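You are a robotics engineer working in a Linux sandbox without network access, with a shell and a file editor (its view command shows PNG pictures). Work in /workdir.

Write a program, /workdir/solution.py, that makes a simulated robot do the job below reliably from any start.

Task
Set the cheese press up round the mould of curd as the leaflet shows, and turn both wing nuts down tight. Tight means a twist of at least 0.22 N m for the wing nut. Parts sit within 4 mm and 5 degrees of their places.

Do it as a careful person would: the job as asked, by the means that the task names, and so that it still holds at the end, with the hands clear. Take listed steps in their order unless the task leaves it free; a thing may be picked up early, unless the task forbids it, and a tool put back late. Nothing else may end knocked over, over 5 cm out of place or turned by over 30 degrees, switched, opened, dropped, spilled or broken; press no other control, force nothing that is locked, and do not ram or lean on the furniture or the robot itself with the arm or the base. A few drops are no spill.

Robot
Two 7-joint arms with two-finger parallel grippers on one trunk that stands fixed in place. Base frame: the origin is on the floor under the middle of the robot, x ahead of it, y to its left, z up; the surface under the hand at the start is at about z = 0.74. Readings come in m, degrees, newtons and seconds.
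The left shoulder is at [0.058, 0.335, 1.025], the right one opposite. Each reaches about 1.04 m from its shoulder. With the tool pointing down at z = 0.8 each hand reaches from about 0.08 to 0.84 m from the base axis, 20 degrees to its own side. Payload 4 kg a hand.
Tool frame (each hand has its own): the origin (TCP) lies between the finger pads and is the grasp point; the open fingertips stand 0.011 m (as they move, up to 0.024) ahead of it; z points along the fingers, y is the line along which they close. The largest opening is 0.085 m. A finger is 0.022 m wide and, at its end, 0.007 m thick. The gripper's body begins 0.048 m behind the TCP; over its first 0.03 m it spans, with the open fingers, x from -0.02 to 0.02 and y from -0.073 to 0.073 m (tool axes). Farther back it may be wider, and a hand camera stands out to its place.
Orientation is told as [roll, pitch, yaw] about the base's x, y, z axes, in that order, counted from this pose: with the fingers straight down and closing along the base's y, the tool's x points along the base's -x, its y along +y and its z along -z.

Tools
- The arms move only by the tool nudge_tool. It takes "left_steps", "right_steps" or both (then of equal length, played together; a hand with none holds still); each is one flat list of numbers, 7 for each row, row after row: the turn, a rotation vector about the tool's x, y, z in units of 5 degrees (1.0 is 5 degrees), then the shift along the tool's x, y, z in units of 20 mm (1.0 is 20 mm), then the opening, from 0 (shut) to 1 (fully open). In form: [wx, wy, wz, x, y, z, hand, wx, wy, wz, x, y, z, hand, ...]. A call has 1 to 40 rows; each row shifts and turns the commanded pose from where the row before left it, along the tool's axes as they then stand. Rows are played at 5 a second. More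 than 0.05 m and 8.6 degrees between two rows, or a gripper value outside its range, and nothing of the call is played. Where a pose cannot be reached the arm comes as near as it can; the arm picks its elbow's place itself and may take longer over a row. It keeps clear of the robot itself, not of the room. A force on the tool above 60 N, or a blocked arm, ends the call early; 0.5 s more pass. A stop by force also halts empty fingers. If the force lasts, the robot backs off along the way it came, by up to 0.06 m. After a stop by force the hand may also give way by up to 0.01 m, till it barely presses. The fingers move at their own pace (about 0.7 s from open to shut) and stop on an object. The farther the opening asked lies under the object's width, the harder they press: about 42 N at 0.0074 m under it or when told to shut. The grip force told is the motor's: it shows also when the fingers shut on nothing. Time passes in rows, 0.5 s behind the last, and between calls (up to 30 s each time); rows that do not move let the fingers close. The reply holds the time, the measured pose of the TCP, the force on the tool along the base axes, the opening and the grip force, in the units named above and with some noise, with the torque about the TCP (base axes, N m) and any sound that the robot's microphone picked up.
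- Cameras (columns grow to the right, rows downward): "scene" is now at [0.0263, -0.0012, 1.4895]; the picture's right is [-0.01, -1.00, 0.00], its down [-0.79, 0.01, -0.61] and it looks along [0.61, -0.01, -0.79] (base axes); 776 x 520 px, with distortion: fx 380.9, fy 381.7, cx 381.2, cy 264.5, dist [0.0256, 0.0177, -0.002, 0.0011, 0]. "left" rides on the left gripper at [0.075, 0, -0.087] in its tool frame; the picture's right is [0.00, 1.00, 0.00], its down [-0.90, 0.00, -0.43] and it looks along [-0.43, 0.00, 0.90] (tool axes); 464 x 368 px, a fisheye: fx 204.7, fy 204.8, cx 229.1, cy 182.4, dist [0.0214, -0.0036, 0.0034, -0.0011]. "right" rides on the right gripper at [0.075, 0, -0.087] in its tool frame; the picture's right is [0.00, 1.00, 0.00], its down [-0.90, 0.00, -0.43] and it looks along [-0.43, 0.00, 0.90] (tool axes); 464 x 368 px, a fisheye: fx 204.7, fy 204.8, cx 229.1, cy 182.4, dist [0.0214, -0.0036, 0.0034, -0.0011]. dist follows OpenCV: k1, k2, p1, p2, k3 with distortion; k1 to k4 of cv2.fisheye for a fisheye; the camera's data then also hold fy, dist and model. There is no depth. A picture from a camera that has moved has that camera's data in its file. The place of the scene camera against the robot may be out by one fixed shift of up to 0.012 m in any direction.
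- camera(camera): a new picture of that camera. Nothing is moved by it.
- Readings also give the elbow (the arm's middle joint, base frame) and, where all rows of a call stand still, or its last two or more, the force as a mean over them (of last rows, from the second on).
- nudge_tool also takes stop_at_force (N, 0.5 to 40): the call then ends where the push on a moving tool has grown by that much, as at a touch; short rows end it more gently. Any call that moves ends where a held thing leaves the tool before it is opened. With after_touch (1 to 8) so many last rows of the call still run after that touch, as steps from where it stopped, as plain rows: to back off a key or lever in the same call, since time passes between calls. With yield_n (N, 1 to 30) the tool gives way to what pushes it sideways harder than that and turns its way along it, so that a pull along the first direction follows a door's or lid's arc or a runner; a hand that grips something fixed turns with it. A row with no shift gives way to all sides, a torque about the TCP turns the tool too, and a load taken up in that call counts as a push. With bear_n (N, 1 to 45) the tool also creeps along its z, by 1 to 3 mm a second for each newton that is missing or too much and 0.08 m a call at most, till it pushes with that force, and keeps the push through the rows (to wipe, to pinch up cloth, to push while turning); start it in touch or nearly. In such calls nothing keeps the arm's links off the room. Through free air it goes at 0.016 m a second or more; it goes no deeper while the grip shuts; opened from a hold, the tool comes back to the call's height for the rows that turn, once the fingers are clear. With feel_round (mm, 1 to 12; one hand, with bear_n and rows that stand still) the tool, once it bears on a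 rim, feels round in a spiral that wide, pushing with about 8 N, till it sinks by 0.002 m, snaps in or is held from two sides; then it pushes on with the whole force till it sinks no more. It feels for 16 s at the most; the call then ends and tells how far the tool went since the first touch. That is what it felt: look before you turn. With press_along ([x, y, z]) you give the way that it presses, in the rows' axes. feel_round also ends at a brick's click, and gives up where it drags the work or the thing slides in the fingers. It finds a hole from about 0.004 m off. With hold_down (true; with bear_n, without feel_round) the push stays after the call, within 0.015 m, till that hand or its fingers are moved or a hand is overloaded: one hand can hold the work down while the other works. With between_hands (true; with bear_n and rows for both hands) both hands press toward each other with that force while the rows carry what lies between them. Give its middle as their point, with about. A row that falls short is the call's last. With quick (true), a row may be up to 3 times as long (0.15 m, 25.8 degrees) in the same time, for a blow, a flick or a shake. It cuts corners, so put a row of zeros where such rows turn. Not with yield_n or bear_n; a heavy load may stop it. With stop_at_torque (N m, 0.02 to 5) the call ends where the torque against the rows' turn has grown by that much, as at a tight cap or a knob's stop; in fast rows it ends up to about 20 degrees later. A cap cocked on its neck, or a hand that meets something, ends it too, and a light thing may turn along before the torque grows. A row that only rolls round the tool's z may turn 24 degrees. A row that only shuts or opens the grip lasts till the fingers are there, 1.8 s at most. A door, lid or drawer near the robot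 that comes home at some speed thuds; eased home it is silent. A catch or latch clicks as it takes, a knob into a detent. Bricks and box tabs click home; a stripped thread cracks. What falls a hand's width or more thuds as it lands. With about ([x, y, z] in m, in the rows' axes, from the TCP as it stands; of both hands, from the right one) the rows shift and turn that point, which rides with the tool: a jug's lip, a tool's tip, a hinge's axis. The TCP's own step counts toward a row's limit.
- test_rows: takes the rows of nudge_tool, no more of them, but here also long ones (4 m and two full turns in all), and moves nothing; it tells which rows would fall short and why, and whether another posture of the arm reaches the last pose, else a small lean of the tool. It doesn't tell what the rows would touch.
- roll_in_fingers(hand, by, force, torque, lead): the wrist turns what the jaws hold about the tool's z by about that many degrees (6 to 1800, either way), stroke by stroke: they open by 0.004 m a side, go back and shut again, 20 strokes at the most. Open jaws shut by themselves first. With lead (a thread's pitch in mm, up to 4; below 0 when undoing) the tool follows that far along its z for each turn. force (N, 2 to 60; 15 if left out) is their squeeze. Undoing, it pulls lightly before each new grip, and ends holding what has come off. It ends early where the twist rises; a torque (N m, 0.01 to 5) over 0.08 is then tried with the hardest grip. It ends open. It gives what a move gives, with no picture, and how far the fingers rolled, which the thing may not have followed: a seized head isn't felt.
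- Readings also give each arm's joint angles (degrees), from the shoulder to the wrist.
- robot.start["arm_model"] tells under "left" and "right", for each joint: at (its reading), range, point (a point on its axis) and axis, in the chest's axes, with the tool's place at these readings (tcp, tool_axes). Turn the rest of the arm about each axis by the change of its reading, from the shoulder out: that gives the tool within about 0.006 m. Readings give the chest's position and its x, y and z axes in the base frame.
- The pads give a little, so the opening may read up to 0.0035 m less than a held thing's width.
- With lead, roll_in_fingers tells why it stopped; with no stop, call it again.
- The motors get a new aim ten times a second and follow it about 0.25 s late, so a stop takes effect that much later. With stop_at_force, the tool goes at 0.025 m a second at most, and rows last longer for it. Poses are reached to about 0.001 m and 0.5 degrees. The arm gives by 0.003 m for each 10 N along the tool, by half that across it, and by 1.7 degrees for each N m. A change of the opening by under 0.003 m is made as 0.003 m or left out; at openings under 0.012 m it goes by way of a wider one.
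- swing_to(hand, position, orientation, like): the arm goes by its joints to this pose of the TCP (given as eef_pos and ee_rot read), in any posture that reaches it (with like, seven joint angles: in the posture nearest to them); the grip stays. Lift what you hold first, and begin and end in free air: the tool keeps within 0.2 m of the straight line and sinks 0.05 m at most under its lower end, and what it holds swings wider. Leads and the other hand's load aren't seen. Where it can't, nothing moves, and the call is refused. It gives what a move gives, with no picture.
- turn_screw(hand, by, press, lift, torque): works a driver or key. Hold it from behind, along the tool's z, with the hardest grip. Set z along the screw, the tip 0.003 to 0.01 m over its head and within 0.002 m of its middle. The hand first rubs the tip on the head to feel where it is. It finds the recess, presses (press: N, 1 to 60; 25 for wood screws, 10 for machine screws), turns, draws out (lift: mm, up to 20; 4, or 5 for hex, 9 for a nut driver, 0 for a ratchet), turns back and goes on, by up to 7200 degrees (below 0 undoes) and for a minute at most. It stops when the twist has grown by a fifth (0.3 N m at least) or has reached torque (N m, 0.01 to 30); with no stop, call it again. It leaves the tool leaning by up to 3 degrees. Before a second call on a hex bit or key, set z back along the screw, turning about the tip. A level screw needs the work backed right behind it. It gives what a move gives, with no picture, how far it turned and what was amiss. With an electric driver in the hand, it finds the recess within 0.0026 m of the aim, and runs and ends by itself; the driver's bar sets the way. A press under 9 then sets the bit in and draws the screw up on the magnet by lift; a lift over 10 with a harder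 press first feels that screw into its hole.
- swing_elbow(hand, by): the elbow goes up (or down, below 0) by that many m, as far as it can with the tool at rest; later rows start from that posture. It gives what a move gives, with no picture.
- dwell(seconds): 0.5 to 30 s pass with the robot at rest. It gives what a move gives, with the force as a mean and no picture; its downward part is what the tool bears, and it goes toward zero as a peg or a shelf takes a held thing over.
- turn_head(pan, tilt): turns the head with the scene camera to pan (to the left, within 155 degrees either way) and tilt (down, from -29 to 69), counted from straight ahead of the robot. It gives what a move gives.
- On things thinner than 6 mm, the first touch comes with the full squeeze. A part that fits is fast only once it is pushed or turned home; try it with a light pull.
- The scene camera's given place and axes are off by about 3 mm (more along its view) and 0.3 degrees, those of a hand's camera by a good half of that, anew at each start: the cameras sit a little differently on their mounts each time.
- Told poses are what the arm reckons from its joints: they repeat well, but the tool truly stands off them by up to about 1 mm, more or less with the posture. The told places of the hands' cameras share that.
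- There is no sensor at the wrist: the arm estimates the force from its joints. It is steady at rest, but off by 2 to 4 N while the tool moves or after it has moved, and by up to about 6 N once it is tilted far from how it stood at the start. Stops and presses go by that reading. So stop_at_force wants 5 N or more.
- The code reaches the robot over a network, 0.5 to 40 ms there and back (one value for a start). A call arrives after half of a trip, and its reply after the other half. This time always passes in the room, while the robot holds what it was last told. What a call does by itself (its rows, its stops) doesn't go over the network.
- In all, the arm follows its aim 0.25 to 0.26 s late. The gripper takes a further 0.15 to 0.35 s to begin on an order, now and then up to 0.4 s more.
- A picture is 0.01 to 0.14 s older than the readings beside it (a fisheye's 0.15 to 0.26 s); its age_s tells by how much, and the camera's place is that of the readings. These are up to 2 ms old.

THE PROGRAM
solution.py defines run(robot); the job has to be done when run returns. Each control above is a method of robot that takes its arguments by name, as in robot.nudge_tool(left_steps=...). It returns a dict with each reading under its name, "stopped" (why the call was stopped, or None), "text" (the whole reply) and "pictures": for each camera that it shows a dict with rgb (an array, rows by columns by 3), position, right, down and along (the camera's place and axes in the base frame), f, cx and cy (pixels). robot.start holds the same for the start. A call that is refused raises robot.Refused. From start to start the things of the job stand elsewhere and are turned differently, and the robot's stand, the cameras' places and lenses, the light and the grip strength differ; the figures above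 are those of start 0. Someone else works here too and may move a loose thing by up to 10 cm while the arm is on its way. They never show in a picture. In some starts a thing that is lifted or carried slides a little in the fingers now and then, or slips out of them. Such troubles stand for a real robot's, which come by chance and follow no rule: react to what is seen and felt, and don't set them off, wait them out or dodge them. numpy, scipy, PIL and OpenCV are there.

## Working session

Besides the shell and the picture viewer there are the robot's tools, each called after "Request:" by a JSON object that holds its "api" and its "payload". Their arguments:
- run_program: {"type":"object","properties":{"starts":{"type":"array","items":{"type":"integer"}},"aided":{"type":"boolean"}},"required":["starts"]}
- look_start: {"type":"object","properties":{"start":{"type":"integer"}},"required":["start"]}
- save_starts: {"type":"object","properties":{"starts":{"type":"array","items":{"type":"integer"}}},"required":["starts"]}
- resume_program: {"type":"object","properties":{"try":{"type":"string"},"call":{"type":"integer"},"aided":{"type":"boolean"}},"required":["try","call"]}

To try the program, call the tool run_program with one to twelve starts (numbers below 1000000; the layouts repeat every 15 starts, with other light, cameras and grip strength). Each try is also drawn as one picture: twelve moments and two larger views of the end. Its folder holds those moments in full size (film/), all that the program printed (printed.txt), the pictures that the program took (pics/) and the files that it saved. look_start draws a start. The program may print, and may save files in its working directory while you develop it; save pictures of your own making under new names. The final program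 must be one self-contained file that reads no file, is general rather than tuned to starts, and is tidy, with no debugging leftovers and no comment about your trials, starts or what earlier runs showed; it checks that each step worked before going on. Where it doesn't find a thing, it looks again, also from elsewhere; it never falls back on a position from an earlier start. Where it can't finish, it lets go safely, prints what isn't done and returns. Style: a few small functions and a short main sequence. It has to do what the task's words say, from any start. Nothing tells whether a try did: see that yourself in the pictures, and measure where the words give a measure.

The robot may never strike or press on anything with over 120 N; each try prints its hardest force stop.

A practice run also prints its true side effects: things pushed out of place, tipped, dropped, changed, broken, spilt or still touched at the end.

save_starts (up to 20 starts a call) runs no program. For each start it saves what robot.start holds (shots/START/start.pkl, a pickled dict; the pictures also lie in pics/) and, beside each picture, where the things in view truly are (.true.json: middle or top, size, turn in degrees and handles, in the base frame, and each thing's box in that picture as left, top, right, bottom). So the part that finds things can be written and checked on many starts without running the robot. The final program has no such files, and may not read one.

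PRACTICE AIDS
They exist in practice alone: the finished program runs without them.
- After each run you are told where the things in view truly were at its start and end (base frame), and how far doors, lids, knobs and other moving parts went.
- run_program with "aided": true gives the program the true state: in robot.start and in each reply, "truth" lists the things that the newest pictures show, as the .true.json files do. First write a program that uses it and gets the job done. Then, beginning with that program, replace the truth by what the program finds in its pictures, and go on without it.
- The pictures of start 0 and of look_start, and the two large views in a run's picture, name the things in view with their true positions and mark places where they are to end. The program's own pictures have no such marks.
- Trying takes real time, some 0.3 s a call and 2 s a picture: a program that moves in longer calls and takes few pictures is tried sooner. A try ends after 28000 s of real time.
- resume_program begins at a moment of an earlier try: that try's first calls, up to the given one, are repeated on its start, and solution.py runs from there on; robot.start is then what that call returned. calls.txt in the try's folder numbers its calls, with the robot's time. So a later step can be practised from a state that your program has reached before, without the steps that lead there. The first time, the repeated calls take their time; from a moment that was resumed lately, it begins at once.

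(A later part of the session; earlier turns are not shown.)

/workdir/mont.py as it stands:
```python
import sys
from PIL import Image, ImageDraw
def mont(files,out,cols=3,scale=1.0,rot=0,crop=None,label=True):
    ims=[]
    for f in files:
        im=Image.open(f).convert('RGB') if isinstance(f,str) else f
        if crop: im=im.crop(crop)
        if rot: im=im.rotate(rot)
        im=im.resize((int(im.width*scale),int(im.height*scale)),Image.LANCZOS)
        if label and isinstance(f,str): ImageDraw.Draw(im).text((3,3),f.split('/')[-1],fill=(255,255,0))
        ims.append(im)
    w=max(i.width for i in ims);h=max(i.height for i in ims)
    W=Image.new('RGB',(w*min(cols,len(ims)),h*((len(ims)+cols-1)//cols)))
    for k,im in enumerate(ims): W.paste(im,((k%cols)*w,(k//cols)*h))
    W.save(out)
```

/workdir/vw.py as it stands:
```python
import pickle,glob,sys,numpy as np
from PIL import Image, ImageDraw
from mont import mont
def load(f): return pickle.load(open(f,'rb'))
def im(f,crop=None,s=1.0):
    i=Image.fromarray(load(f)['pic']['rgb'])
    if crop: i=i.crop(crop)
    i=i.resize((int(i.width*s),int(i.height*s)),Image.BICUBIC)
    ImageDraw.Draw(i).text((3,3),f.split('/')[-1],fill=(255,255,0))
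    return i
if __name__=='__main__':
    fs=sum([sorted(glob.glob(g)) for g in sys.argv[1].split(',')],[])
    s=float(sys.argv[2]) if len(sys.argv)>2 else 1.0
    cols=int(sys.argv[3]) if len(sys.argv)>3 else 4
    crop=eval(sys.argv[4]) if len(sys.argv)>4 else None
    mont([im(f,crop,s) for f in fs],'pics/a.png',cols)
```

```bash
cd /workdir; sed -n '59,76p' runs/017_start12/log.txt | cut -c1-150; sed -n '48,62p' runs/017_start9/log.txt | cut -c1-150;  sed -n '145,300p' runs/017_start5/log.txt | grep -v -E "sight_base|held| tip |True False" | cut -c1-130 | head -110
```

```text
248 plan wooden bar right cost 16 from [0.5  0.22] h 93 tilt 30 to [0.71 0.05] h 90 tilt 30
258    v19 find wooden bar  0.64 [0.503 0.222] err [-1.3  0.1  0. ] truetilt 0 yaw -0.1
264    lower pick_up short -1.1 F [ 0.  -0.1  0. ] w 0.0542 xy [503.  216.2]
272    v20 held wooden bar m 0.69 vis 0.61 moved [-0.6 -0.2  0.7] tilt 0.3 err [-1.  -1.1 -0.3] truetilt 0 yaw 0.4
272    v20 tip rod m 0.29 vis 1.00 moved [-0.7 -0.2  0. ] tilt 0.0 err [-1.9  1.1]
275    v21 held wooden bar m 0.69 vis 0.61 moved [-0.6 -0.1  0.6] tilt 0.2 err [-0.8 -0.4  0.3] truetilt 0 yaw -0.0
275    v21 tip rod m 0.71 vis 0.40 moved [-0.4 -0.9  0. ] tilt 0.0 err [-1.6  0.5]
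286    lower work_in short 55.5 F [ 0.6 -0.1 -2.5] w 0.0341 xy [709.3  44.8]
297    lower work_in short 4.5 F [-1.1 -1.7  4.1] w 0.0341 xy [710.4  43. ]
305    lower work_in short 4.5 F [ 0.   1.7 -0.7] w 0.0341 xy [710.5  43.2]
311    lower work_in short 5.1 F [ 1.1 -4.   3.3] w 0.0341 xy [708.8  45. ]
318    lower work_in short 4.3 F [0.1 2.5 4.5] w 0.0341 xy [709.3  43.2]
324    lower work_in short 5.3 F [-0.8 -1.3 -0.1] w 0.0341 xy [710.1  45.1]
331    lower work_in short 4.6 F [4.1 1.  5.6] w 0.0341 xy [708.5  42.9]
337    lower work_in short 5.0 F [-2.3 -2.2  0.4] w 0.0341 xy [710.5  43.8]
345    v22 held wooden bar m 0.70 vis 0.61 moved [-0.7 -0.2  0.7] tilt 0.9 err [-0.7 -0.9 -0.2] truetilt 1 yaw -0.1
345    v22 tip rod m 0.15 vis 0.53 moved [0.1 0.2 0. ] tilt 0.0 err [-1.1  1.5]
364    lower work_in short 11.5 F [ 1.5 -3.4 -4.2] w 0.0341 xy [709.4  45. ]
198 plan pusher block right cost 0 from [0.5  0.01] h 105 tilt 25 to [0.66 0.1 ] h -0 tilt 25
214    v15 find pusher block None
223    v15 find press base  0.44 [0.666 0.096] err [ 6.5 -4.1  0. ] truetilt 0 yaw 0.2
251    v17 find press base  0.56 [0.66 0.1 ] 
251    v17 find pusher block  0.63 [0.493 0.018] 
251    v17 find wooden bar  0.68 [0.482 0.213] 
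251    v17 find spring  0.44 [ 0.607 -0.303] 
251    v17 find spring  0.42 [0.716 0.473] 
251    v17 find metal bar  0.66 [ 0.57  -0.148] 
251    v17 find brass collar  0.55 [0.654 0.283] 
251    v17 find brass collar  0.51 [ 0.721 -0.092] 
251    v17 find wing nut  0.55 [0.459 0.508] 
251    v17 find wing nut lying 0.54 [ 0.727 -0.252] 
251 plan pusher block right cost 0 from [0.49 0.01] h 105 tilt 25 to [0.66 0.1 ] h 0 tilt 25
269    v18 find pusher block None
623 plan wing nut right cost 24 from [0.84 0.02] h 18 tilt 25 to [ 0.76 -0.3 ] h 3 tilt 25
632    v43 find wing nut lying 0.77 [0.845 0.019] err [ 0.1 -0.7  0.5] truetilt 90
638    lower pick_up short 0.4 F [ 0.2 -1.6  0.8] w 0.0624 xy [837.4  16.1]
651    lower set_down short 1.4 F [-0.9 -0.2 -0.7] w 0.042 xy [ 760.1 -298.4]
655 plan wing nut right cost 5 from [ 0.76 -0.3 ] h -177 tilt -38 to [ 0.76 -0.32] h 75 tilt 52
669    v44 find wing nut lying 0.53 [ 0.768 -0.294] err [-0.5  0.4  0.5] truetilt 90
669 plan wing nut right cost 10 from [ 0.65 -0.38] h -8 tilt -0 to [ 0.64 -0.37] h -183 tilt -0
684    v45 find wing nut lying 0.83 [ 0.644 -0.378] err [-0.7  0.7  0.5] truetilt 90
690    lower pick_up short 0.0 F [-0.5  0.4  0.1] w 0.0624 xy [ 648.3 -379. ]
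710    lower set_down short 0.8 F [-1.6 -0.4 -0.7] w 0.042 xy [ 643.9 -367.8]
715 plan wing nut right cost 5 from [ 0.64 -0.37] h -183 tilt -30 to [ 0.64 -0.35] h -75 tilt 60
722    v46 find wing nut lying 0.66 [ 0.646 -0.364] err [-2.3  0.8  0.5] truetilt 90
722 plan wing nut right cost 4 from [ 0.64 -0.37] h -165 tilt -30 to [ 0.64 -0.35] h -75 tilt 60
732    v47 find wing nut lying 0.55 [ 0.648 -0.365] err [-0.2  0.3  0.5] truetilt 90
738    lower pick_up short -0.8 F [0.6 0.1 0.7] w 0.0624 xy [ 639.3 -368.2]
758    lower set_down short 2.5 F [2.1 0.6 5.2] w 0.0164 xy [ 641.6 -346. ]
763 plan wing nut right cost 0 from [ 0.64 -0.36] h 15 tilt 10 to [ 0.71 -0.13] h -45 tilt 10
777    v48 find wing nut  0.70 [ 0.641 -0.343] err [-0.8  0.3  0. ] truetilt 0 yaw 1.4
777 plan wing nut right cost 0 from [ 0.64 -0.34] h -70 tilt 20 to [0.7  0.04] h -0 tilt 20
790    v49 find wing nut  0.73 [ 0.642 -0.343] err [-0.4 -0.3  0. ] truetilt 0 yaw -0.2
796    lower pick_up short 0.5 F [ 0.9 -1.2  0.4] w 0.0372 xy [ 640.7 -340.3]
812    lower work_in short -0.6 F [-0.1 -0.2 -2.5] w 0.0168 xy [706.2  37.4]
820    v52 inspect wing nut m 0.41 vis 1.00 moved [-0.1 -0.3  0. ] tilt 0.0 err [ 0.  -0.5 -0. ] truetilt 0 yaw -3.6
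820 PLACED wing nut [ 86.5   0.7 190. ]
820 plan wing nut right cost 3 from [ 0.76 -0.3 ] h -153 tilt -38 to [ 0.76 -0.31] h 75 tilt 52
830    v53 find wing nut lying 0.54 [ 0.772 -0.291] err [3.2 3.  0.5] truetilt 90
830 plan wing nut right cost 4 from [ 0.76 -0.29] h -173 tilt -38 to [ 0.77 -0.31] h 75 tilt 52
840    v54 find wing nut lying 0.58 [ 0.767 -0.294] err [-1.8 -0.1  0.5] truetilt 90
840 plan wing nut right cost 3 from [ 0.76 -0.3 ] h -158 tilt -38 to [ 0.76 -0.31] h 75 tilt 52
848    v55 find wing nut lying 0.51 [ 0.768 -0.294] err [-0.6  0.4  0.5] truetilt 90
854    lower pick_up short -0.3 F [ 0.9 -3.3 -0.8] w 0.062 xy [ 758.6 -298.4]
860 Trying again: the fingers missed the wing nut.
860 plan wing nut right cost 3 from [ 0.76 -0.3 ] h -154 tilt -38 to [ 0.76 -0.31] h 75 tilt 52
864    v56 find wing nut lying 0.44 [ 0.769 -0.293] err [-1.6 -6.6  0.5] truetilt 90
864 plan wing nut right cost 3 from [ 0.76 -0.29] h 155 tilt -38 to [ 0.76 -0.31] h 75 tilt 52
889    v57 find wing nut lying 0.59 [ 0.77  -0.284] err [-0.8  1.7  0.5] truetilt 90
889 plan wing nut right cost 3 from [ 0.76 -0.28] h 168 tilt -38 to [ 0.77 -0.3 ] h 75 tilt 52
897    v58 find wing nut lying 0.52 [ 0.775 -0.286] err [ 3.9 -0.3  0.5] truetilt 90
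897 plan wing nut right cost 2 from [ 0.77 -0.28] h 149 tilt -38 to [ 0.77 -0.3 ] h 75 tilt 52
906    v59 find wing nut lying 0.62 [ 0.77  -0.288] err [-1.4 -1.6  0.5] truetilt 90
906 plan wing nut right cost 3 from [ 0.76 -0.28] h 166 tilt -38 to [ 0.77 -0.3 ] h 75 tilt 52
915    v60 find wing nut lying 0.52 [ 0.774 -0.286] err [3.1 0.  0.5] truetilt 90
915 Trying again: the wing nut is not where it was seen.
915 plan wing nut right cost 2 from [ 0.76 -0.28] h 151 tilt -38 to [ 0.77 -0.3 ] h 75 tilt 52
923    v61 find wing nut lying 0.64 [ 0.77  -0.286] err [-0.9 -0.4  0.5] truetilt 90
923 plan wing nut right cost 3 from [ 0.76 -0.28] h 167 tilt -38 to [ 0.77 -0.3 ] h 75 tilt 52
931    v62 find wing nut lying 0.55 [ 0.775 -0.286] err [ 4.2 -0.4  0.5] truetilt 90
931 plan wing nut right cost 2 from [ 0.77 -0.28] h 149 tilt -38 to [ 0.77 -0.3 ] h 75 tilt 52
942    v63 find wing nut lying 0.54 [ 0.771 -0.285] err [-0.1  0.7  0.5] truetilt 90
948    lower pick_up short -0.8 F [-0.1 -0.6  1. ] w 0.062 xy [ 761.8 -281.8]
969    lower set_down short 5.3 F [ 0.6 -0.9 -0.7] w 0.0036 xy [ 772.  -302.9]
973 plan wing nut right cost 0 from [ 0.77 -0.29] h -15 tilt 20 to [ 0.71 -0.14] h 90 tilt 20
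985    v64 find wing nut  0.52 [ 0.768 -0.311] err [-0.2 -1.2  0. ] truetilt 0 yaw 1.4
985 plan wing nut right cost 0 from [ 0.77 -0.31] h 76 tilt 20 to [ 0.71 -0.14] h 90 tilt 20
998    v65 find wing nut  0.62 [ 0.768 -0.312] err [ 0.1 -1.5  0. ] truetilt 0 yaw -8.6
1004    lower pick_up short 0.3 F [-1.1 -1.2 -1.4] w 0.0372 xy [ 765.8 -315. ]
1018    lower work_in short -0.1 F [-1.  -1.  -0.7] w 0.0164 xy [ 709.4 -142.6]
1023    v68 inspect wing nut m 0.44 vis 1.00 moved [ 0.7 -1.4  0. ] tilt 0.0 err [-1.4 -0.6  0. ] truetilt 0 yaw -9.1
1023 PLACED wing nut [-89.5  -0.7 190. ]
1023 turn left lean 6
1043    lower turn_nut short -0.2 F [-1.3 -0.4  0. ] w 0.0552 xy [706.5  40.5]
1178 turned True 1711
1178 turn right lean 3
1199    lower turn_nut short -0.0 F [-0.1 -1.1 -0.9] w 0.0552 xy [ 706.9 -136.1]
1330 turned True 1769
1330 turn right lean 3
1342    lower turn_nut short -0.3 F [-1.4 -1.1 -0.1] w 0.0548 xy [ 707.1 -136.1]
1347    stroke False False 219 F [-0.9 -0.7 -1.4] nut [0.71, -0.137, 0.934] -55.0 hand -93
1372    stroke False False 219 F [-0.3 -1.1 -0.4] nut [0.71, -0.137, 0.934] 125.0 hand -92
1398    stroke False False 219 F [-0.3 -0.9  0.3] nut [0.71, -0.137, 0.933] -54.0 hand -92
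1426    stroke False False 219 F [-0.8 -2.3  0.4] nut [0.71, -0.137, 0.933] 126.0 hand -92
1453    stroke False False 219 F [-0.7  0.  -0.5] nut [0.709, -0.137, 0.932] -58.0 hand -92
1476    twist 0.09 w 0.0236 nut [0.709, -0.137, 0.932] -66.0 hand 73
1483    twist 1.13 w 0.0256 nut [0.709, -0.137, 0.932] -66.0 hand 69
1487    twist 0.37 w 0.0244 nut [0.709, -0.137, 0.932] -66.0 hand 69
1487    stroke False True 58 F [-0.4  1.   0.4] nut [0.709, -0.137, 0.932] -66.0 hand 69
1490 turned False 741
1490 turn left lean 6
1512    lower turn_nut short 0.5 F [-1.1  1.6 -0.5] w 0.0548 xy [707.1  40.6]
1517    stroke False False 219 F [ 2.7 -0.9 -1.5] nut [0.71, 0.039, 0.935] -102.0 hand -134
1538    twist 0.01 w 0.0216 nut [0.71, 0.039, 0.935] -115.0 hand 31
1544    twist 0.07 w 0.0232 nut [0.71, 0.039, 0.935] -118.0 hand 26
1555    stroke False False 219 F [ 1.7 -1.  -1.3] nut [0.71, 0.039, 0.934] 84.0 hand -134
1587    stroke False False 219 F [ 2.  -0.6 -2.4] nut [0.709, 0.039, 0.934] -100.0 hand -134
1607    twist 0.04 w 0.0236 nut [0.709, 0.039, 0.934] -115.0 hand 36
1613    twist 0.00 w 0.0232 nut [0.709, 0.039, 0.934] -115.0 hand 31
1633    twist 0.89 w 0.024 nut [0.709, 0.039, 0.933] 122.0 hand -98
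1638    twist -0.12 w 0.0232 nut [0.709, 0.039, 0.933] 122.0 hand -99
1643    twist 0.91 w 0.024 nut [0.71, 0.039, 0.933] 122.0 hand -100
1648    twist 0.54 w 0.0248 nut [0.71, 0.039, 0.933] 122.0 hand -100
1648    stroke False True 186 F [ 2.   1.1 -1.6] nut [0.71, 0.039, 0.933] 122.0 hand -100
1652 turned False 507
1652 turn right lean 3
1672    lower turn_nut short 0.7 F [-0.8 -1.   0.7] w 0.0556 xy [ 706.7 -136.4]
1684    twist 1.33 w 0.0264 nut [0.707, -0.137, 0.932] -67.0 hand 67
1689    twist 0.23 w 0.0244 nut [0.707, -0.137, 0.932] -67.0 hand 67
1695    twist 0.38 w 0.0248 nut [0.707, -0.137, 0.932] -67.0 hand 65
1699    twist 0.18 w 0.0248 nut [0.707, -0.137, 0.932] -67.0 hand 66
1706    twist 0.26 w 0.0252 nut [0.707, -0.137, 0.932] -67.0 hand 63
1712    twist 0.38 w 0.026 nut [0.707, -0.137, 0.932] -67.0 hand 60
1717    twist 0.10 w 0.026 nut [0.707, -0.137, 0.932] -67.0 hand 60
1724    twist 0.28 w 0.0264 nut [0.707, -0.138, 0.932] -67.0 hand 57
1730    twist 0.27 w 0.0268 nut [0.707, -0.138, 0.932] -68.0 hand 54
1737    twist 0.22 w 0.0276 nut [0.706, -0.14, 0.932] -69.0 hand 44
1744    twist 0.15 w 0.0236 nut [0.706, -0.14, 0.932] -69.0 hand 40
1750    twist 0.04 w 0.0244 nut [0.706, -0.14, 0.932] -69.0 hand 35
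1760    stroke False False 219 F [-1.3 -0.3 -1. ] nut [0.706, -0.14, 0.932] -69.0 hand -93
1779    twist -0.03 w 0.0228 nut [0.728, -0.155, 0.933] -63.0 hand 70
1785    twist -0.03 w 0.0232 nut [0.728, -0.155, 0.933] -62.0 hand 65
1799    stroke False False 219 F [-2.2 -0.3 -1.2] nut [0.693, -0.157, 0.932] -70.0 hand -92
```

```bash
cd /workdir; sed -n '/^[0-9]* turn /,$p' runs/017_start7/log.txt | grep -v "True False" | cut -c1-120;  grep -E "work_in|Trying" runs/017_start7/log.txt | cut -c1-50 | tr '\n' ';' | sed 's/   lower work_in//g'
```

```text
794 turn left lean 0
814    lower turn_nut short -0.2 F [-1.7  0.6 -1.6] w 0.0548 xy [558.1 -10.9]
928 turned True 1786
928 turn right lean 0
950    lower turn_nut short -0.0 F [ 0.1 -0.8  1.2] w 0.0548 xy [ 558.2 -186.6]
1066 turned True 1769
1066 turn right lean 0
1077    lower turn_nut short -0.3 F [0.1 1.7 2.3] w 0.0548 xy [ 558.  -186.6]
1082    stroke False False 219 F [ 2.  -1.4  0.2] nut [0.559, -0.188, 0.935] 125.0 hand -93
1108    twist 0.03 w 0.0224 nut [0.559, -0.188, 0.934] 35.0 hand 1
1114    twist 0.13 w 0.0228 nut [0.559, -0.188, 0.934] 30.0 hand -4
1119    twist 0.01 w 0.022 nut [0.559, -0.188, 0.934] 24.0 hand -9
1128    stroke False False 219 F [ 0.2  1.4 -0.4] nut [0.559, -0.188, 0.934] -55.0 hand -93
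1156    stroke False False 219 F [ 0.1 -0.3  0.4] nut [0.559, -0.188, 0.933] 125.0 hand -93
1186    twist 0.05 w 0.0228 nut [0.559, -0.188, 0.933] 19.0 hand -18
1192    twist 0.04 w 0.0224 nut [0.559, -0.188, 0.933] 15.0 hand -23
1198    stroke False False 219 F [ 1.3  0.3 -0.4] nut [0.559, -0.188, 0.933] -54.0 hand -93
1215    twist 0.00 w 0.0216 nut [0.559, -0.188, 0.933] -54.0 hand 107
1221    twist 0.01 w 0.0216 nut [0.559, -0.188, 0.933] -54.0 hand 102
1238 STOP stopped in row 3 (right hand): the held thing left the tool; the commanded pose is now the measured one
1243    twist 0.51 w 0.026 nut [0.557, -0.186, 0.932] 180.0 hand -43
1248    twist 0.59 w 0.0248 nut [0.557, -0.186, 0.932] 180.0 hand -43
1248    stroke False True 170 F [ 0.5 -2.   0.5] nut [0.557, -0.186, 0.932] 180.0 hand -43
1251 turned False 672
1251 turn left lean 0
1274    lower turn_nut short -0.1 F [-1.1  0.3  1.9] w 0.0548 xy [556.8 -10.1]
1291    stroke False False 219 F [3.4 0.3 0.6] nut [0.56, -0.009, 0.934] -110.0 hand -144
1319    stroke False False 219 F [ 2.4  2.6 -0.4] nut [0.56, -0.009, 0.933] 71.0 hand -144
1337 STOP stopped in row 3 (left hand): the held thing left the tool; the commanded pose is now the measured one
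1342 STOP stopped in row 1 (left hand): the held thing left the tool; the commanded pose is now the measured one
1342    twist 0.01 w 0.024 nut [0.56, -0.009, 0.933] 61.0 hand 20
1348    twist 1.29 w 0.0248 nut [0.56, -0.009, 0.933] 60.0 hand 16
1353    twist 0.75 w 0.026 nut [0.56, -0.009, 0.933] 60.0 hand 16
1353    stroke False True 59 F [-2.7 -4.4  1.7] nut [0.56, -0.009, 0.933] 60.0 hand 16
1356 turned False 381
1356 turn right lean 0
1372    lower turn_nut short 0.7 F [-0.5  1.1  0.8] w 0.0548 xy [ 558.1 -186.2]
1383    twist 1.30 w 0.0248 nut [0.553, -0.184, 0.932] 178.0 hand -46
1388    twist 0.18 w 0.0244 nut [0.553, -0.184, 0.932] 178.0 hand -47
1393    twist 0.45 w 0.0248 nut [0.553, -0.184, 0.932] 178.0 hand -48
1398    twist 0.34 w 0.0248 nut [0.553, -0.184, 0.932] 178.0 hand -48
1398    stroke False True 174 F [1.7 0.5 1.8] nut [0.553, -0.184, 0.932] 178.0 hand -48
1402 turned False 4
1402 The press is set up and both wing nuts are tight.
1406 cpu 35
89 Trying again: the fingers missed the whey dish.;134  short 0.6 F [-0.5  1.  -1. ] ;185  short 0.0 F [0.6 1.7 1.9] w 0;237  short -0.2 F [-0.8  2.2  0.9];294  short -0.1 F [1.1 0.7 0.7] w ;338  short -0.5 F [1.7 0.7 0. ] w ;395  short -0.9 F [-0.9  2.8 -0.6];448  short 1.2 F [-0.1  0.3  2.1] ;487  short -0.5 F [0.7 1.5 1.2] w ;523  short -0.5 F [-1.7  0.2  1.3];576  short 21.3 F [-0.1  2.4  1.4];583  short 21.2 F [-0.3  0.5 -0.4];591  short 1.2 F [-0.3 -2.6 -0.4] ;679  short -0.0 F [-0.1  2.6 -0.5];788  short 0.1 F [1.1 0.3 0.5] w 0;
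```

```bash
cd /workdir; sed -n '103,117p' runs/017_start5/log.txt | cut -c1-150; awk '$2>455 && $2<476' runs/017_start5/calls.txt | tr '\n' ';'; echo; sed -n '59,70p' runs/017_start2/log.txt | cut -c1-150;  awk '$2>264 && $2<276' runs/017_start2/calls.txt | tr '\n' ';'; python3 vw.py 'runs/017_start9/v015*,runs/017_start5/v044*,runs/017_start5/v055*,runs/017_start2/v043*,runs/017_start3/v033*,runs/017_start5/v063*' 1.1 3
```

```text
440    lower pick_up short 0.0 F [-0.1 -0.9  0.6] w 0.0484 xy [ 542.2 -337.7]
455    v32 held metal bar m 0.73 vis 0.66 moved [-0.6  1.5 -0.1] tilt 0.4 err [-0.6 -1.8  1.5] truetilt 0 yaw -0.3
455    v32 tip rod m 0.19 vis 1.00 moved [-0.2 -0.3  0. ] tilt 0.0 err [-1.3  0.8]
458    v33 held metal bar m 0.75 vis 0.66 moved [-0.5  1.7  0. ] tilt 0.2 err [-0.8 -1.6  1.1] truetilt 0 yaw -0.3
458    v33 sight_base press base m 0.73 vis 0.33 moved [ 0.3 -0.4  0. ] tilt 0.0 err [-1.3  0.7  0. ] truetilt 0 yaw 0.1
458    v33 tip rod m 0.35 vis 1.00 moved [-0.4 -0.2  0. ] tilt 0.0 err [-1.8  0.6]
468    lower work_in short 8.2 F [ 0.1 -3.2 -0.3] w 0.028 xy [709.1 -56.2]
474    lower work_in short 8.0 F [-1.5 -3.3 -1.3] w 0.028 xy [710.1 -56.4]
481    lower work_in short 8.3 F [-0.5 -1.8 -1.6] w 0.028 xy [709.3 -56. ]
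488    lower work_in short 8.0 F [ 1.9 -2.1 -1.2] w 0.028 xy [708.5 -56.1]
495    lower work_in short 7.3 F [-1.7 -3.5 -1.7] w 0.028 xy [710.7 -55.6]
501    lower work_in short 3.0 F [ 1.6 -3.3 -0.2] w 0.028 xy [708.7 -55.5]
506    lower work_in short 0.5 F [ 1.8 -1.2 -1. ] w 0.028 xy [709.  -55.5]
512    v34 inspect metal bar m 0.62 vis 1.00 moved [-1.2 -1.2  0. ] tilt 0.0 err [-1.5 -0.5  0. ] truetilt 0 yaw -0.2
512    v34 sight_base press base m 0.72 vis 0.86 moved [-0.7  0.8  0. ] tilt 0.0 err [-2.   1.5  0. ] truetilt 0 yaw -0.3
274 455.3 s dwell;275 455.3 s camera;276 456.8 s nudge_tool;277 458.0 s dwell;278 458.0 s camera;279 459.5 s nudge_tool;280 460.2 s nudge_tool;281 460.9 s nudge_tool;282 461.7 s nudge_tool;283 462.4 s nudge_tool;284 466.4 s nudge_tool;285 467.8 s nudge_tool;286 468.5 s nudge_tool;287 469.2 s nudge_tool;288 469.9 s nudge_tool;289 470.7 s nudge_tool;290 471.4 s nudge_tool;291 473.0 s nudge_tool;292 474.5 s nudge_tool;293 475.2 s nudge_tool;294 475.9 s nudge_tool;
238 plan wooden bar right cost 0 from [0.42 0.14] h 96 tilt 20 to [ 0.61 -0.05] h 90 tilt 20
248    v19 find wooden bar  0.59 [0.419 0.142] err [-1.7 -0.7  0. ] truetilt 0 yaw 0.6
254    lower pick_up short -0.6 F [2.1 0.6 1.2] w 0.054 xy [419.8 137.9]
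262    v20 held wooden bar m 0.56 vis 0.63 moved [-0.5  0.2 -0.3] tilt 0.1 err [-0.7 -0.8 -0.2] truetilt 0 yaw 0.4
262    v20 tip rod m 0.20 vis 0.24 moved [-0.2 -0.1  0. ] tilt 0.0 err [-2.3  1.7]
264    v21 held wooden bar m 0.58 vis 0.64 moved [-0.4  0.5 -0.2] tilt 0.0 err [-1.3 -1.3 -0. ] truetilt 0 yaw -0.1
264    v21 sight_base press base m 0.74 vis 0.38 moved [-0.4 -0.8  0. ] tilt 0.0 err [-2.5  0.9  0. ] truetilt 0 yaw 0.1
264    v21 tip rod m 0.30 vis 1.00 moved [ 0.5 -0.3  0. ] tilt 0.0 err [-2.2  0.6]
272    lower work_in short 81.2 F [ 1.3 -0.5  1.8] w 0.0338 xy [607.4 -52.8]
284    lower work_in short 0.1 F [ 1.  -2.9  2.3] w 0.0338 xy [609.4 -54.1]
292    v22 inspect wooden bar m 0.48 vis 1.00 moved [ 0.6 -0.6  0. ] tilt 0.0 err [-1.9 -0.7  0. ] truetilt 0 yaw -0.2
292    v22 sight_base press base m 0.74 vis 0.87 moved [-0.3 -0.8  0. ] tilt 0.0 err [-2.8  0.   0. ] truetilt 0 yaw -0.0
160 264.5 s dwell;161 264.5 s camera;162 266.1 s nudge_tool;163 266.8 s nudge_tool;164 267.5 s nudge_tool;165 268.2 s nudge_tool;166 268.9 s nudge_tool;167 270.6 s nudge_tool;168 271.8 s nudge_tool;169 272.5 s nudge_tool;170 273.2 s nudge_tool;171 273.9 s nudge_tool;172 274.6 s nudge_tool;173 275.5 s nudge_tool;
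```

View /workdir/pics/a.png

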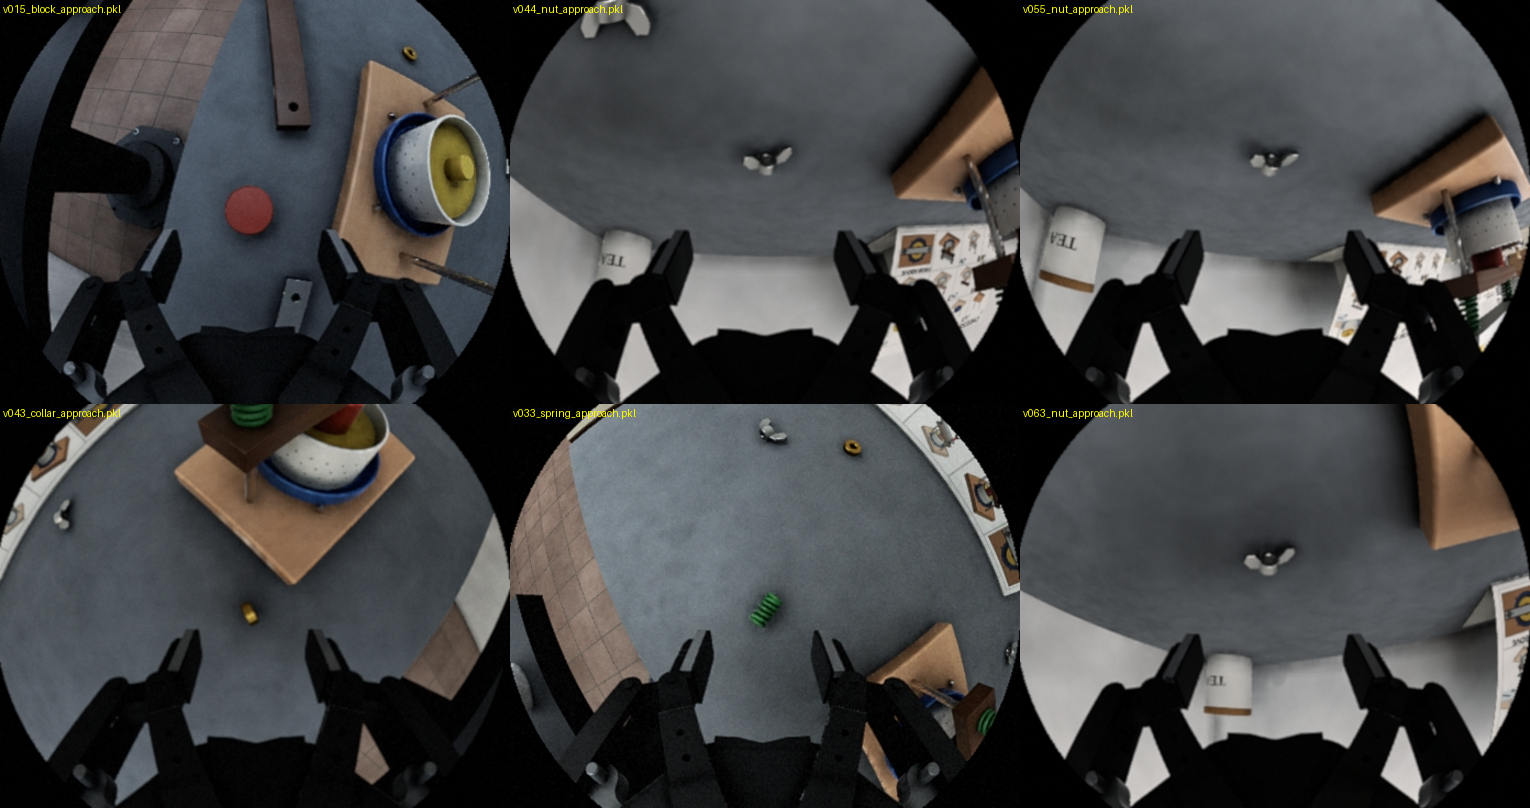

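```bash
cd /workdir; cat build.sh; wc -l src/*; cat src/a_head* src/b_arm*
```

```text
#!/bin/bash
cd /workdir/src
cat a_head.py b_arm.py c0_outline.py c_parts.py d_view.py e_find.py f_bench.py g_work.py h_nuts.py > ../solution.py
for f in "$@"; do cat $f.py >> ../solution.py; done
python3 -c "exec(open('../solution.py').read())" && wc -l ../solution.py
   79 src/a_head.py
  195 src/b_arm.py
   62 src/c0_outline.py
  157 src/c_parts.py
  176 src/d_view.py
  103 src/e_find.py
  137 src/f_bench.py
  159 src/g_work.py
  115 src/h_nuts.py
  102 src/x_aided.py
   71 src/x_debug.py
   23 src/x_lib.py
   34 src/x_nut.py
    6 src/x_survey.py
 1419 total
"""Sets the cheese press up round the mould and turns both wing nuts down tight."""
from contextlib import suppress
from copy import copy
from dataclasses import dataclass
from functools import cached_property

import cv2
import numpy as np
from scipy import ndimage
from scipy.optimize import least_squares
from scipy.spatial.transform import Rotation

TABLE = 0.74
BOARD = TABLE + 0.030
ROD_TIP = TABLE + 0.196
ROD_SPAN = 0.088
TRAVEL = TABLE + 0.29
SIDE_ROOM = 0.62
UP = np.array([0.0, 0.0, 1.0])


class Trouble(Exception):
    """A step did not work, and may be tried again."""


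class Lost(Exception):
    """The job cannot be finished."""


# ---------------------------------------------------------------- geometry

def unit(v):
    return v / np.linalg.norm(v, axis=-1, keepdims=True)


def wrap(degrees):
    return (degrees + 180) % 360 - 180


def level(azimuth):
    a = np.radians(azimuth)
    return np.stack([np.cos(a), np.sin(a), 0 * a], -1)


def azimuth_of(v):
    return np.degrees(np.arctan2(v[1], v[0]))


def pose(position=(0, 0, 0), yaw=0.0, pitch=0.0):
    cy, sy, cp, sp = (f(np.radians(a)) for a in (yaw, pitch) for f in (np.cos, np.sin))
    return np.array([[cy * cp, -sy, cy * sp, position[0]],
                     [sy * cp, cy, sy * sp, position[1]],
                     [-sp, 0, cp, position[2]],
                     [0, 0, 0, 1]])


def tool_pose(position, heading, tilt):
    """The fingers point down and lean by tilt towards heading; they close level, across it."""
    return pose(position, heading + 180, tilt + 180)


def shifted(frame, by):
    return pose(by) @ frame


def moved(frame, change):
    """A frame shifted and turned by six numbers, in its own axes."""
    step = pose(change[:3])
    step[:3, :3] = Rotation.from_rotvec(change[3:]).as_matrix()
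    return frame @ step


def apply(frame, points):
    return np.asarray(points) @ frame[:3, :3].T + frame[:3, 3]


def fingertip(opening):
    """How far the fingertips stand ahead of the TCP."""
    return np.sqrt(0.0575 ** 2 - (opening / 2 - 0.0055) ** 2) - 0.033


# ---------------------------------------------------------------- arms

UPPER_ARM, FOREARM, HAND = 0.4208, 0.3144, 0.3095
DOWN = np.diag([-1.0, 1.0, -1.0])
OPEN = 0.085
SWIVELS = np.radians(np.arange(-60, 61, 10))


def euler_zyz(m):
    return np.degrees([np.arctan2(m[:, 1, 2], m[:, 0, 2]), np.arccos(np.clip(m[:, 2, 2], -1, 1)),
                       np.arctan2(m[:, 2, 1], -m[:, 2, 0])]).T


def beyond(value, limit, scale):
    return (np.maximum(value - limit, 0) / scale) ** 2


class Arm:
    """One arm: its kinematics, its last readings and the pose that it was last told."""

    def __init__(self, robot, name):
        self.robot, self.name = robot, name
        self.side = 1 if name == 'left' else -1
        self.shoulder = np.array([0.058, 0.335 * self.side, 1.025])
        self.read(robot.start)
        self.aim, self.opening, self.parked = self.pose, OPEN, False
        self.mount_error = mount_error_of(robot.start['pictures'][name], self.pose)

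    def read(self, reply):
        self.reply = reply
        self.pose = pose(reply[self.name + '_eef_pos'])
        self.pose[:3, :3] = Rotation.from_euler('xyz', reply[self.name + '_ee_rot'], degrees=True).as_matrix() @ DOWN
        self.joints = np.array(reply[self.name + '_joint angles'])
        self.width = reply[self.name + '_grip_width']
        self.force = np.array(reply[self.name + '_force'])
        self.moment = np.array(reply[self.name + '_moment'])
        if reply['stopped']:
            self.aim = self.pose
        return reply['stopped']

    def wrist(self, tool):
        return tool[:3, 3] - HAND * tool[:3, 2] - self.shoulder

    def postures(self, tool):
        """Joint angles and elbow places, one for each swivel of the elbow."""
        wrist = self.wrist(tool)
        reach = np.clip(np.linalg.norm(wrist), 0.2, UPPER_ARM + FOREARM - 0.001)
        out = unit(wrist)
        up = unit(UP - out * out[2])
        along = (reach ** 2 + UPPER_ARM ** 2 - FOREARM ** 2) / (2 * reach)
        elbow = along * out + np.sqrt(UPPER_ARM ** 2 - along ** 2) * (
            np.outer(np.cos(SWIVELS), up) + np.outer(np.sin(SWIVELS), self.side * np.cross(up, out)))
        upper, fore = unit(elbow), unit(reach * out - elbow)
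        hinge = unit(np.cross(upper, fore))
        first, second = (np.stack([np.cross(hinge, link), hinge, link], -1) for link in (upper, fore))
        bend = np.degrees(np.arccos(np.sum(upper * fore, -1)))
        hand = second.transpose(0, 2, 1) @ tool[:3, :3] @ np.diag([-1, -1, 1])
        signs = [-self.side, 1, self.side, 1, self.side, 1, self.side]
        return np.column_stack([euler_zyz(first), bend, euler_zyz(hand)]) * signs, elbow + self.shoulder

    def best_posture(self, tool):
        """The easiest posture for a tool pose, and how awkward it is (0 is easy)."""
        j, elbow = self.postures(tool)
        cost = ((SWIVELS / 0.52) ** 2 + beyond(35, j[:, 5], 10) + beyond(j[:, 5], 100, 5)
                + beyond(abs(j[:, 6]), 110, 15) + beyond(abs(j[:, 4]), 100, 15) + beyond(15, j[:, 1], 8)
                + beyond(j[:, 3], 125, 5) + beyond(abs(j[:, 0]), 80, 20)
                + beyond(elbow[:, 1] * self.side, 0.42, 0.03) + beyond(-tool[1, 3] * self.side, 0.15, 0.03)
                + beyond(np.linalg.norm(self.wrist(tool)), 0.70, 0.008))
        return j[cost.argmin()], cost.min()

    def forward(self, j):
        s = self.side
        upper = Rotation.from_euler('ZYZ', [-s * j[0], j[1], s * j[2]], degrees=True)
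        fore = upper * Rotation.from_euler('y', j[3], degrees=True)
        hand = fore * Rotation.from_euler('ZYZ', [s * j[4], j[5], s * j[6] + 180], degrees=True)
        links = UPPER_ARM * upper.apply(UP) + FOREARM * fore.apply(UP) + HAND * hand.apply(UP)
        return self.shoulder + links, hand.as_matrix()

    def lifted(self, tool):
        """The tool at travel height, drawn in as far as the arm's reach needs."""
        tool = shifted(tool, UP * max(0.0, TRAVEL - tool[2, 3]))
        while np.linalg.norm(self.wrist(tool)) > 0.71:
            tool = shifted(tool, -0.005 * level(azimuth_of(self.wrist(tool))))
        return tool

    def coordinates(self, tool):
        """Position, heading and tilt, the heading counted on from the line of the arm."""
        line = azimuth_of(tool[:3, 3] - self.shoulder)
        heading = line + wrap(azimuth_of(tool[:3, 1]) + 90 - line)
        return np.r_[tool[:3, 3], heading, np.degrees(np.arctan2(tool[:3, 2] @ level(heading), -tool[2, 2]))]

    def route(self, start, end, depth=3):
        """Splits a joint move between two (coordinates, joints) until it stays near the straight line."""
        middle, joints = (start[0] + end[0]) / 2, (start[1] + end[1]) / 2
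        tool = self.lifted(tool_pose(middle[:3], *middle[3:]))
        position, axes = self.forward(joints)
        off = position - tool[:3, 3]
        if not depth or (np.linalg.norm(off) < 0.06 and off[2] > -0.015 and axes[2] @ tool[2, :3] > 0.994):
            return [end]
        j = self.postures(tool)[0]
        j = np.vstack([j, wrap(j * [1, -1, 1, 1, 1, 1, 1] + [180, 0, 180, 0, 0, 0, 0])])
        j = np.vstack([j, wrap(j * [1, 1, 1, 1, 1, -1, 1] + [0, 0, 0, 0, 180, 0, 180])])
        cost = np.sum((j - joints) ** 2, 1) + 1e5 * ((abs(j[:, 5]) > 115) | (abs(j).max(1) > 173))
        half = np.r_[tool[:3, 3], middle[3:]], j[cost.argmin()]
        return self.route(start, half, depth - 1) + self.route(half, end, depth - 1)

    def swing(self, tool, joints):
        turn = Rotation.from_matrix(tool[:3, :3] @ DOWN).as_euler('xyz', degrees=True)
        try:
            reply = self.robot.swing_to(hand=self.name, position=tool[:3, 3].tolist(), orientation=turn.tolist(),
                                        like=joints.tolist())
        except self.robot.Refused:
            return self.move(tool)
        self.aim = tool
        if self.read(reply):
            raise Trouble(f'the {self.name} arm was stopped on its way')

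    def rise(self):
        """Goes straight up to travel height."""
        if self.aim[2, 3] < ROD_TIP + 0.03:
            self.move(shifted(self.aim, UP * 0.04), step=0.015)
        if self.aim[2, 3] < TRAVEL - 0.02:
            self.move(self.lifted(self.aim))

    def travel(self, tool):
        """Goes up, over at travel height, and down to a pose."""
        self.parked = False
        self.rise()
        over = self.lifted(tool)
        start = self.coordinates(self.aim), self.joints
        for place, joints in self.route(start, (self.coordinates(over), self.best_posture(over)[0])):
            self.swing(tool_pose(place[:3], *place[3:]), joints)
        self.move(tool, step=0.025)

    def park(self):
        if not self.parked:
            self.travel(tool_pose([0.36, 0.42 * self.side, TRAVEL], 15 * self.side, 0))
            self.parked = True

    def play(self, rows, **stops):
        steps = {self.name + '_steps': [float(v) for row in rows for v in [*row, self.opening / OPEN]]}
        return self.read(self.robot.nudge_tool(**steps, **stops))

    def move(self, tool, step=0.04, **stops):
        """Goes straight to a pose. Tells whether it was stopped, which is trouble unless a stop was asked for."""
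        axes, shift = self.aim[:3, :3], tool[:3, 3] - self.aim[:3, 3]
        spin = Rotation.from_matrix(axes.T @ tool[:3, :3]).as_rotvec(degrees=True)
        count = int(np.clip(np.ceil(max(np.linalg.norm(shift) / step, np.linalg.norm(spin) / 8)), 1, 40))
        turned = Rotation.from_rotvec(np.outer(np.arange(count) / count, spin), degrees=True)
        self.aim = tool
        stopped = self.play([np.r_[spin / 5, s / 0.02] / count for s in turned.inv().apply(axes.T @ shift)], **stops)
        if stopped and not stops:
            raise Trouble(f'the {self.name} arm was {stopped}')
        return stopped

    def roll(self, degrees, step, **stops):
        """Turns about the tool's z; tells whether it was stopped."""
        count = int(np.clip(np.ceil(abs(degrees) / step), 1, 40))
        self.aim = self.aim @ pose(yaw=degrees)
        return self.play([[0, 0, degrees / count / 5, 0, 0, 0]] * count, **stops)

    def settle(self, tool):
        """Goes to a pose and takes out what the joints leave over."""
        self.move(tool, step=0.015)
        for _ in range(3):
            shift = tool[:3, 3] - self.pose[:3, 3]
            turn = Rotation.from_matrix(self.pose[:3, :3].T @ tool[:3, :3]).as_rotvec()
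            if np.linalg.norm(shift[:2]) < 0.0003 and np.linalg.norm(turn) < 0.004:
                break
            self.move(shifted(moved(self.aim, np.r_[0, 0, 0, 0.8 * turn]), 0.8 * shift))

    def lower(self, height):
        """Goes gently down to a height or to a touch, which it feels for twice. Gives how far short it ends."""
        end, touch = shifted(self.aim, UP * (height - self.pose[2, 3])), np.inf
        while self.move(end, step=0.002, stop_at_force=6) and self.pose[2, 3] < touch - 0.002:
            touch = self.pose[2, 3]
        return self.pose[2, 3] - height

    def grip(self, opening):
        self.opening = opening
        self.play([np.zeros(6)])

    def has(self, kind):
        return self.opening == 0 and max(0.001, kind.width - 0.004) < self.width < kind.width + 0.004

    def rest(self):
        self.read(self.robot.dwell(seconds=0.6))

    def look(self):
        self.rest()
        view = View(self.robot.camera(camera=self.name)['pictures'][self.name], self.pose, self.mount_error)
        view.hide_hand(self.width)
        return view
```

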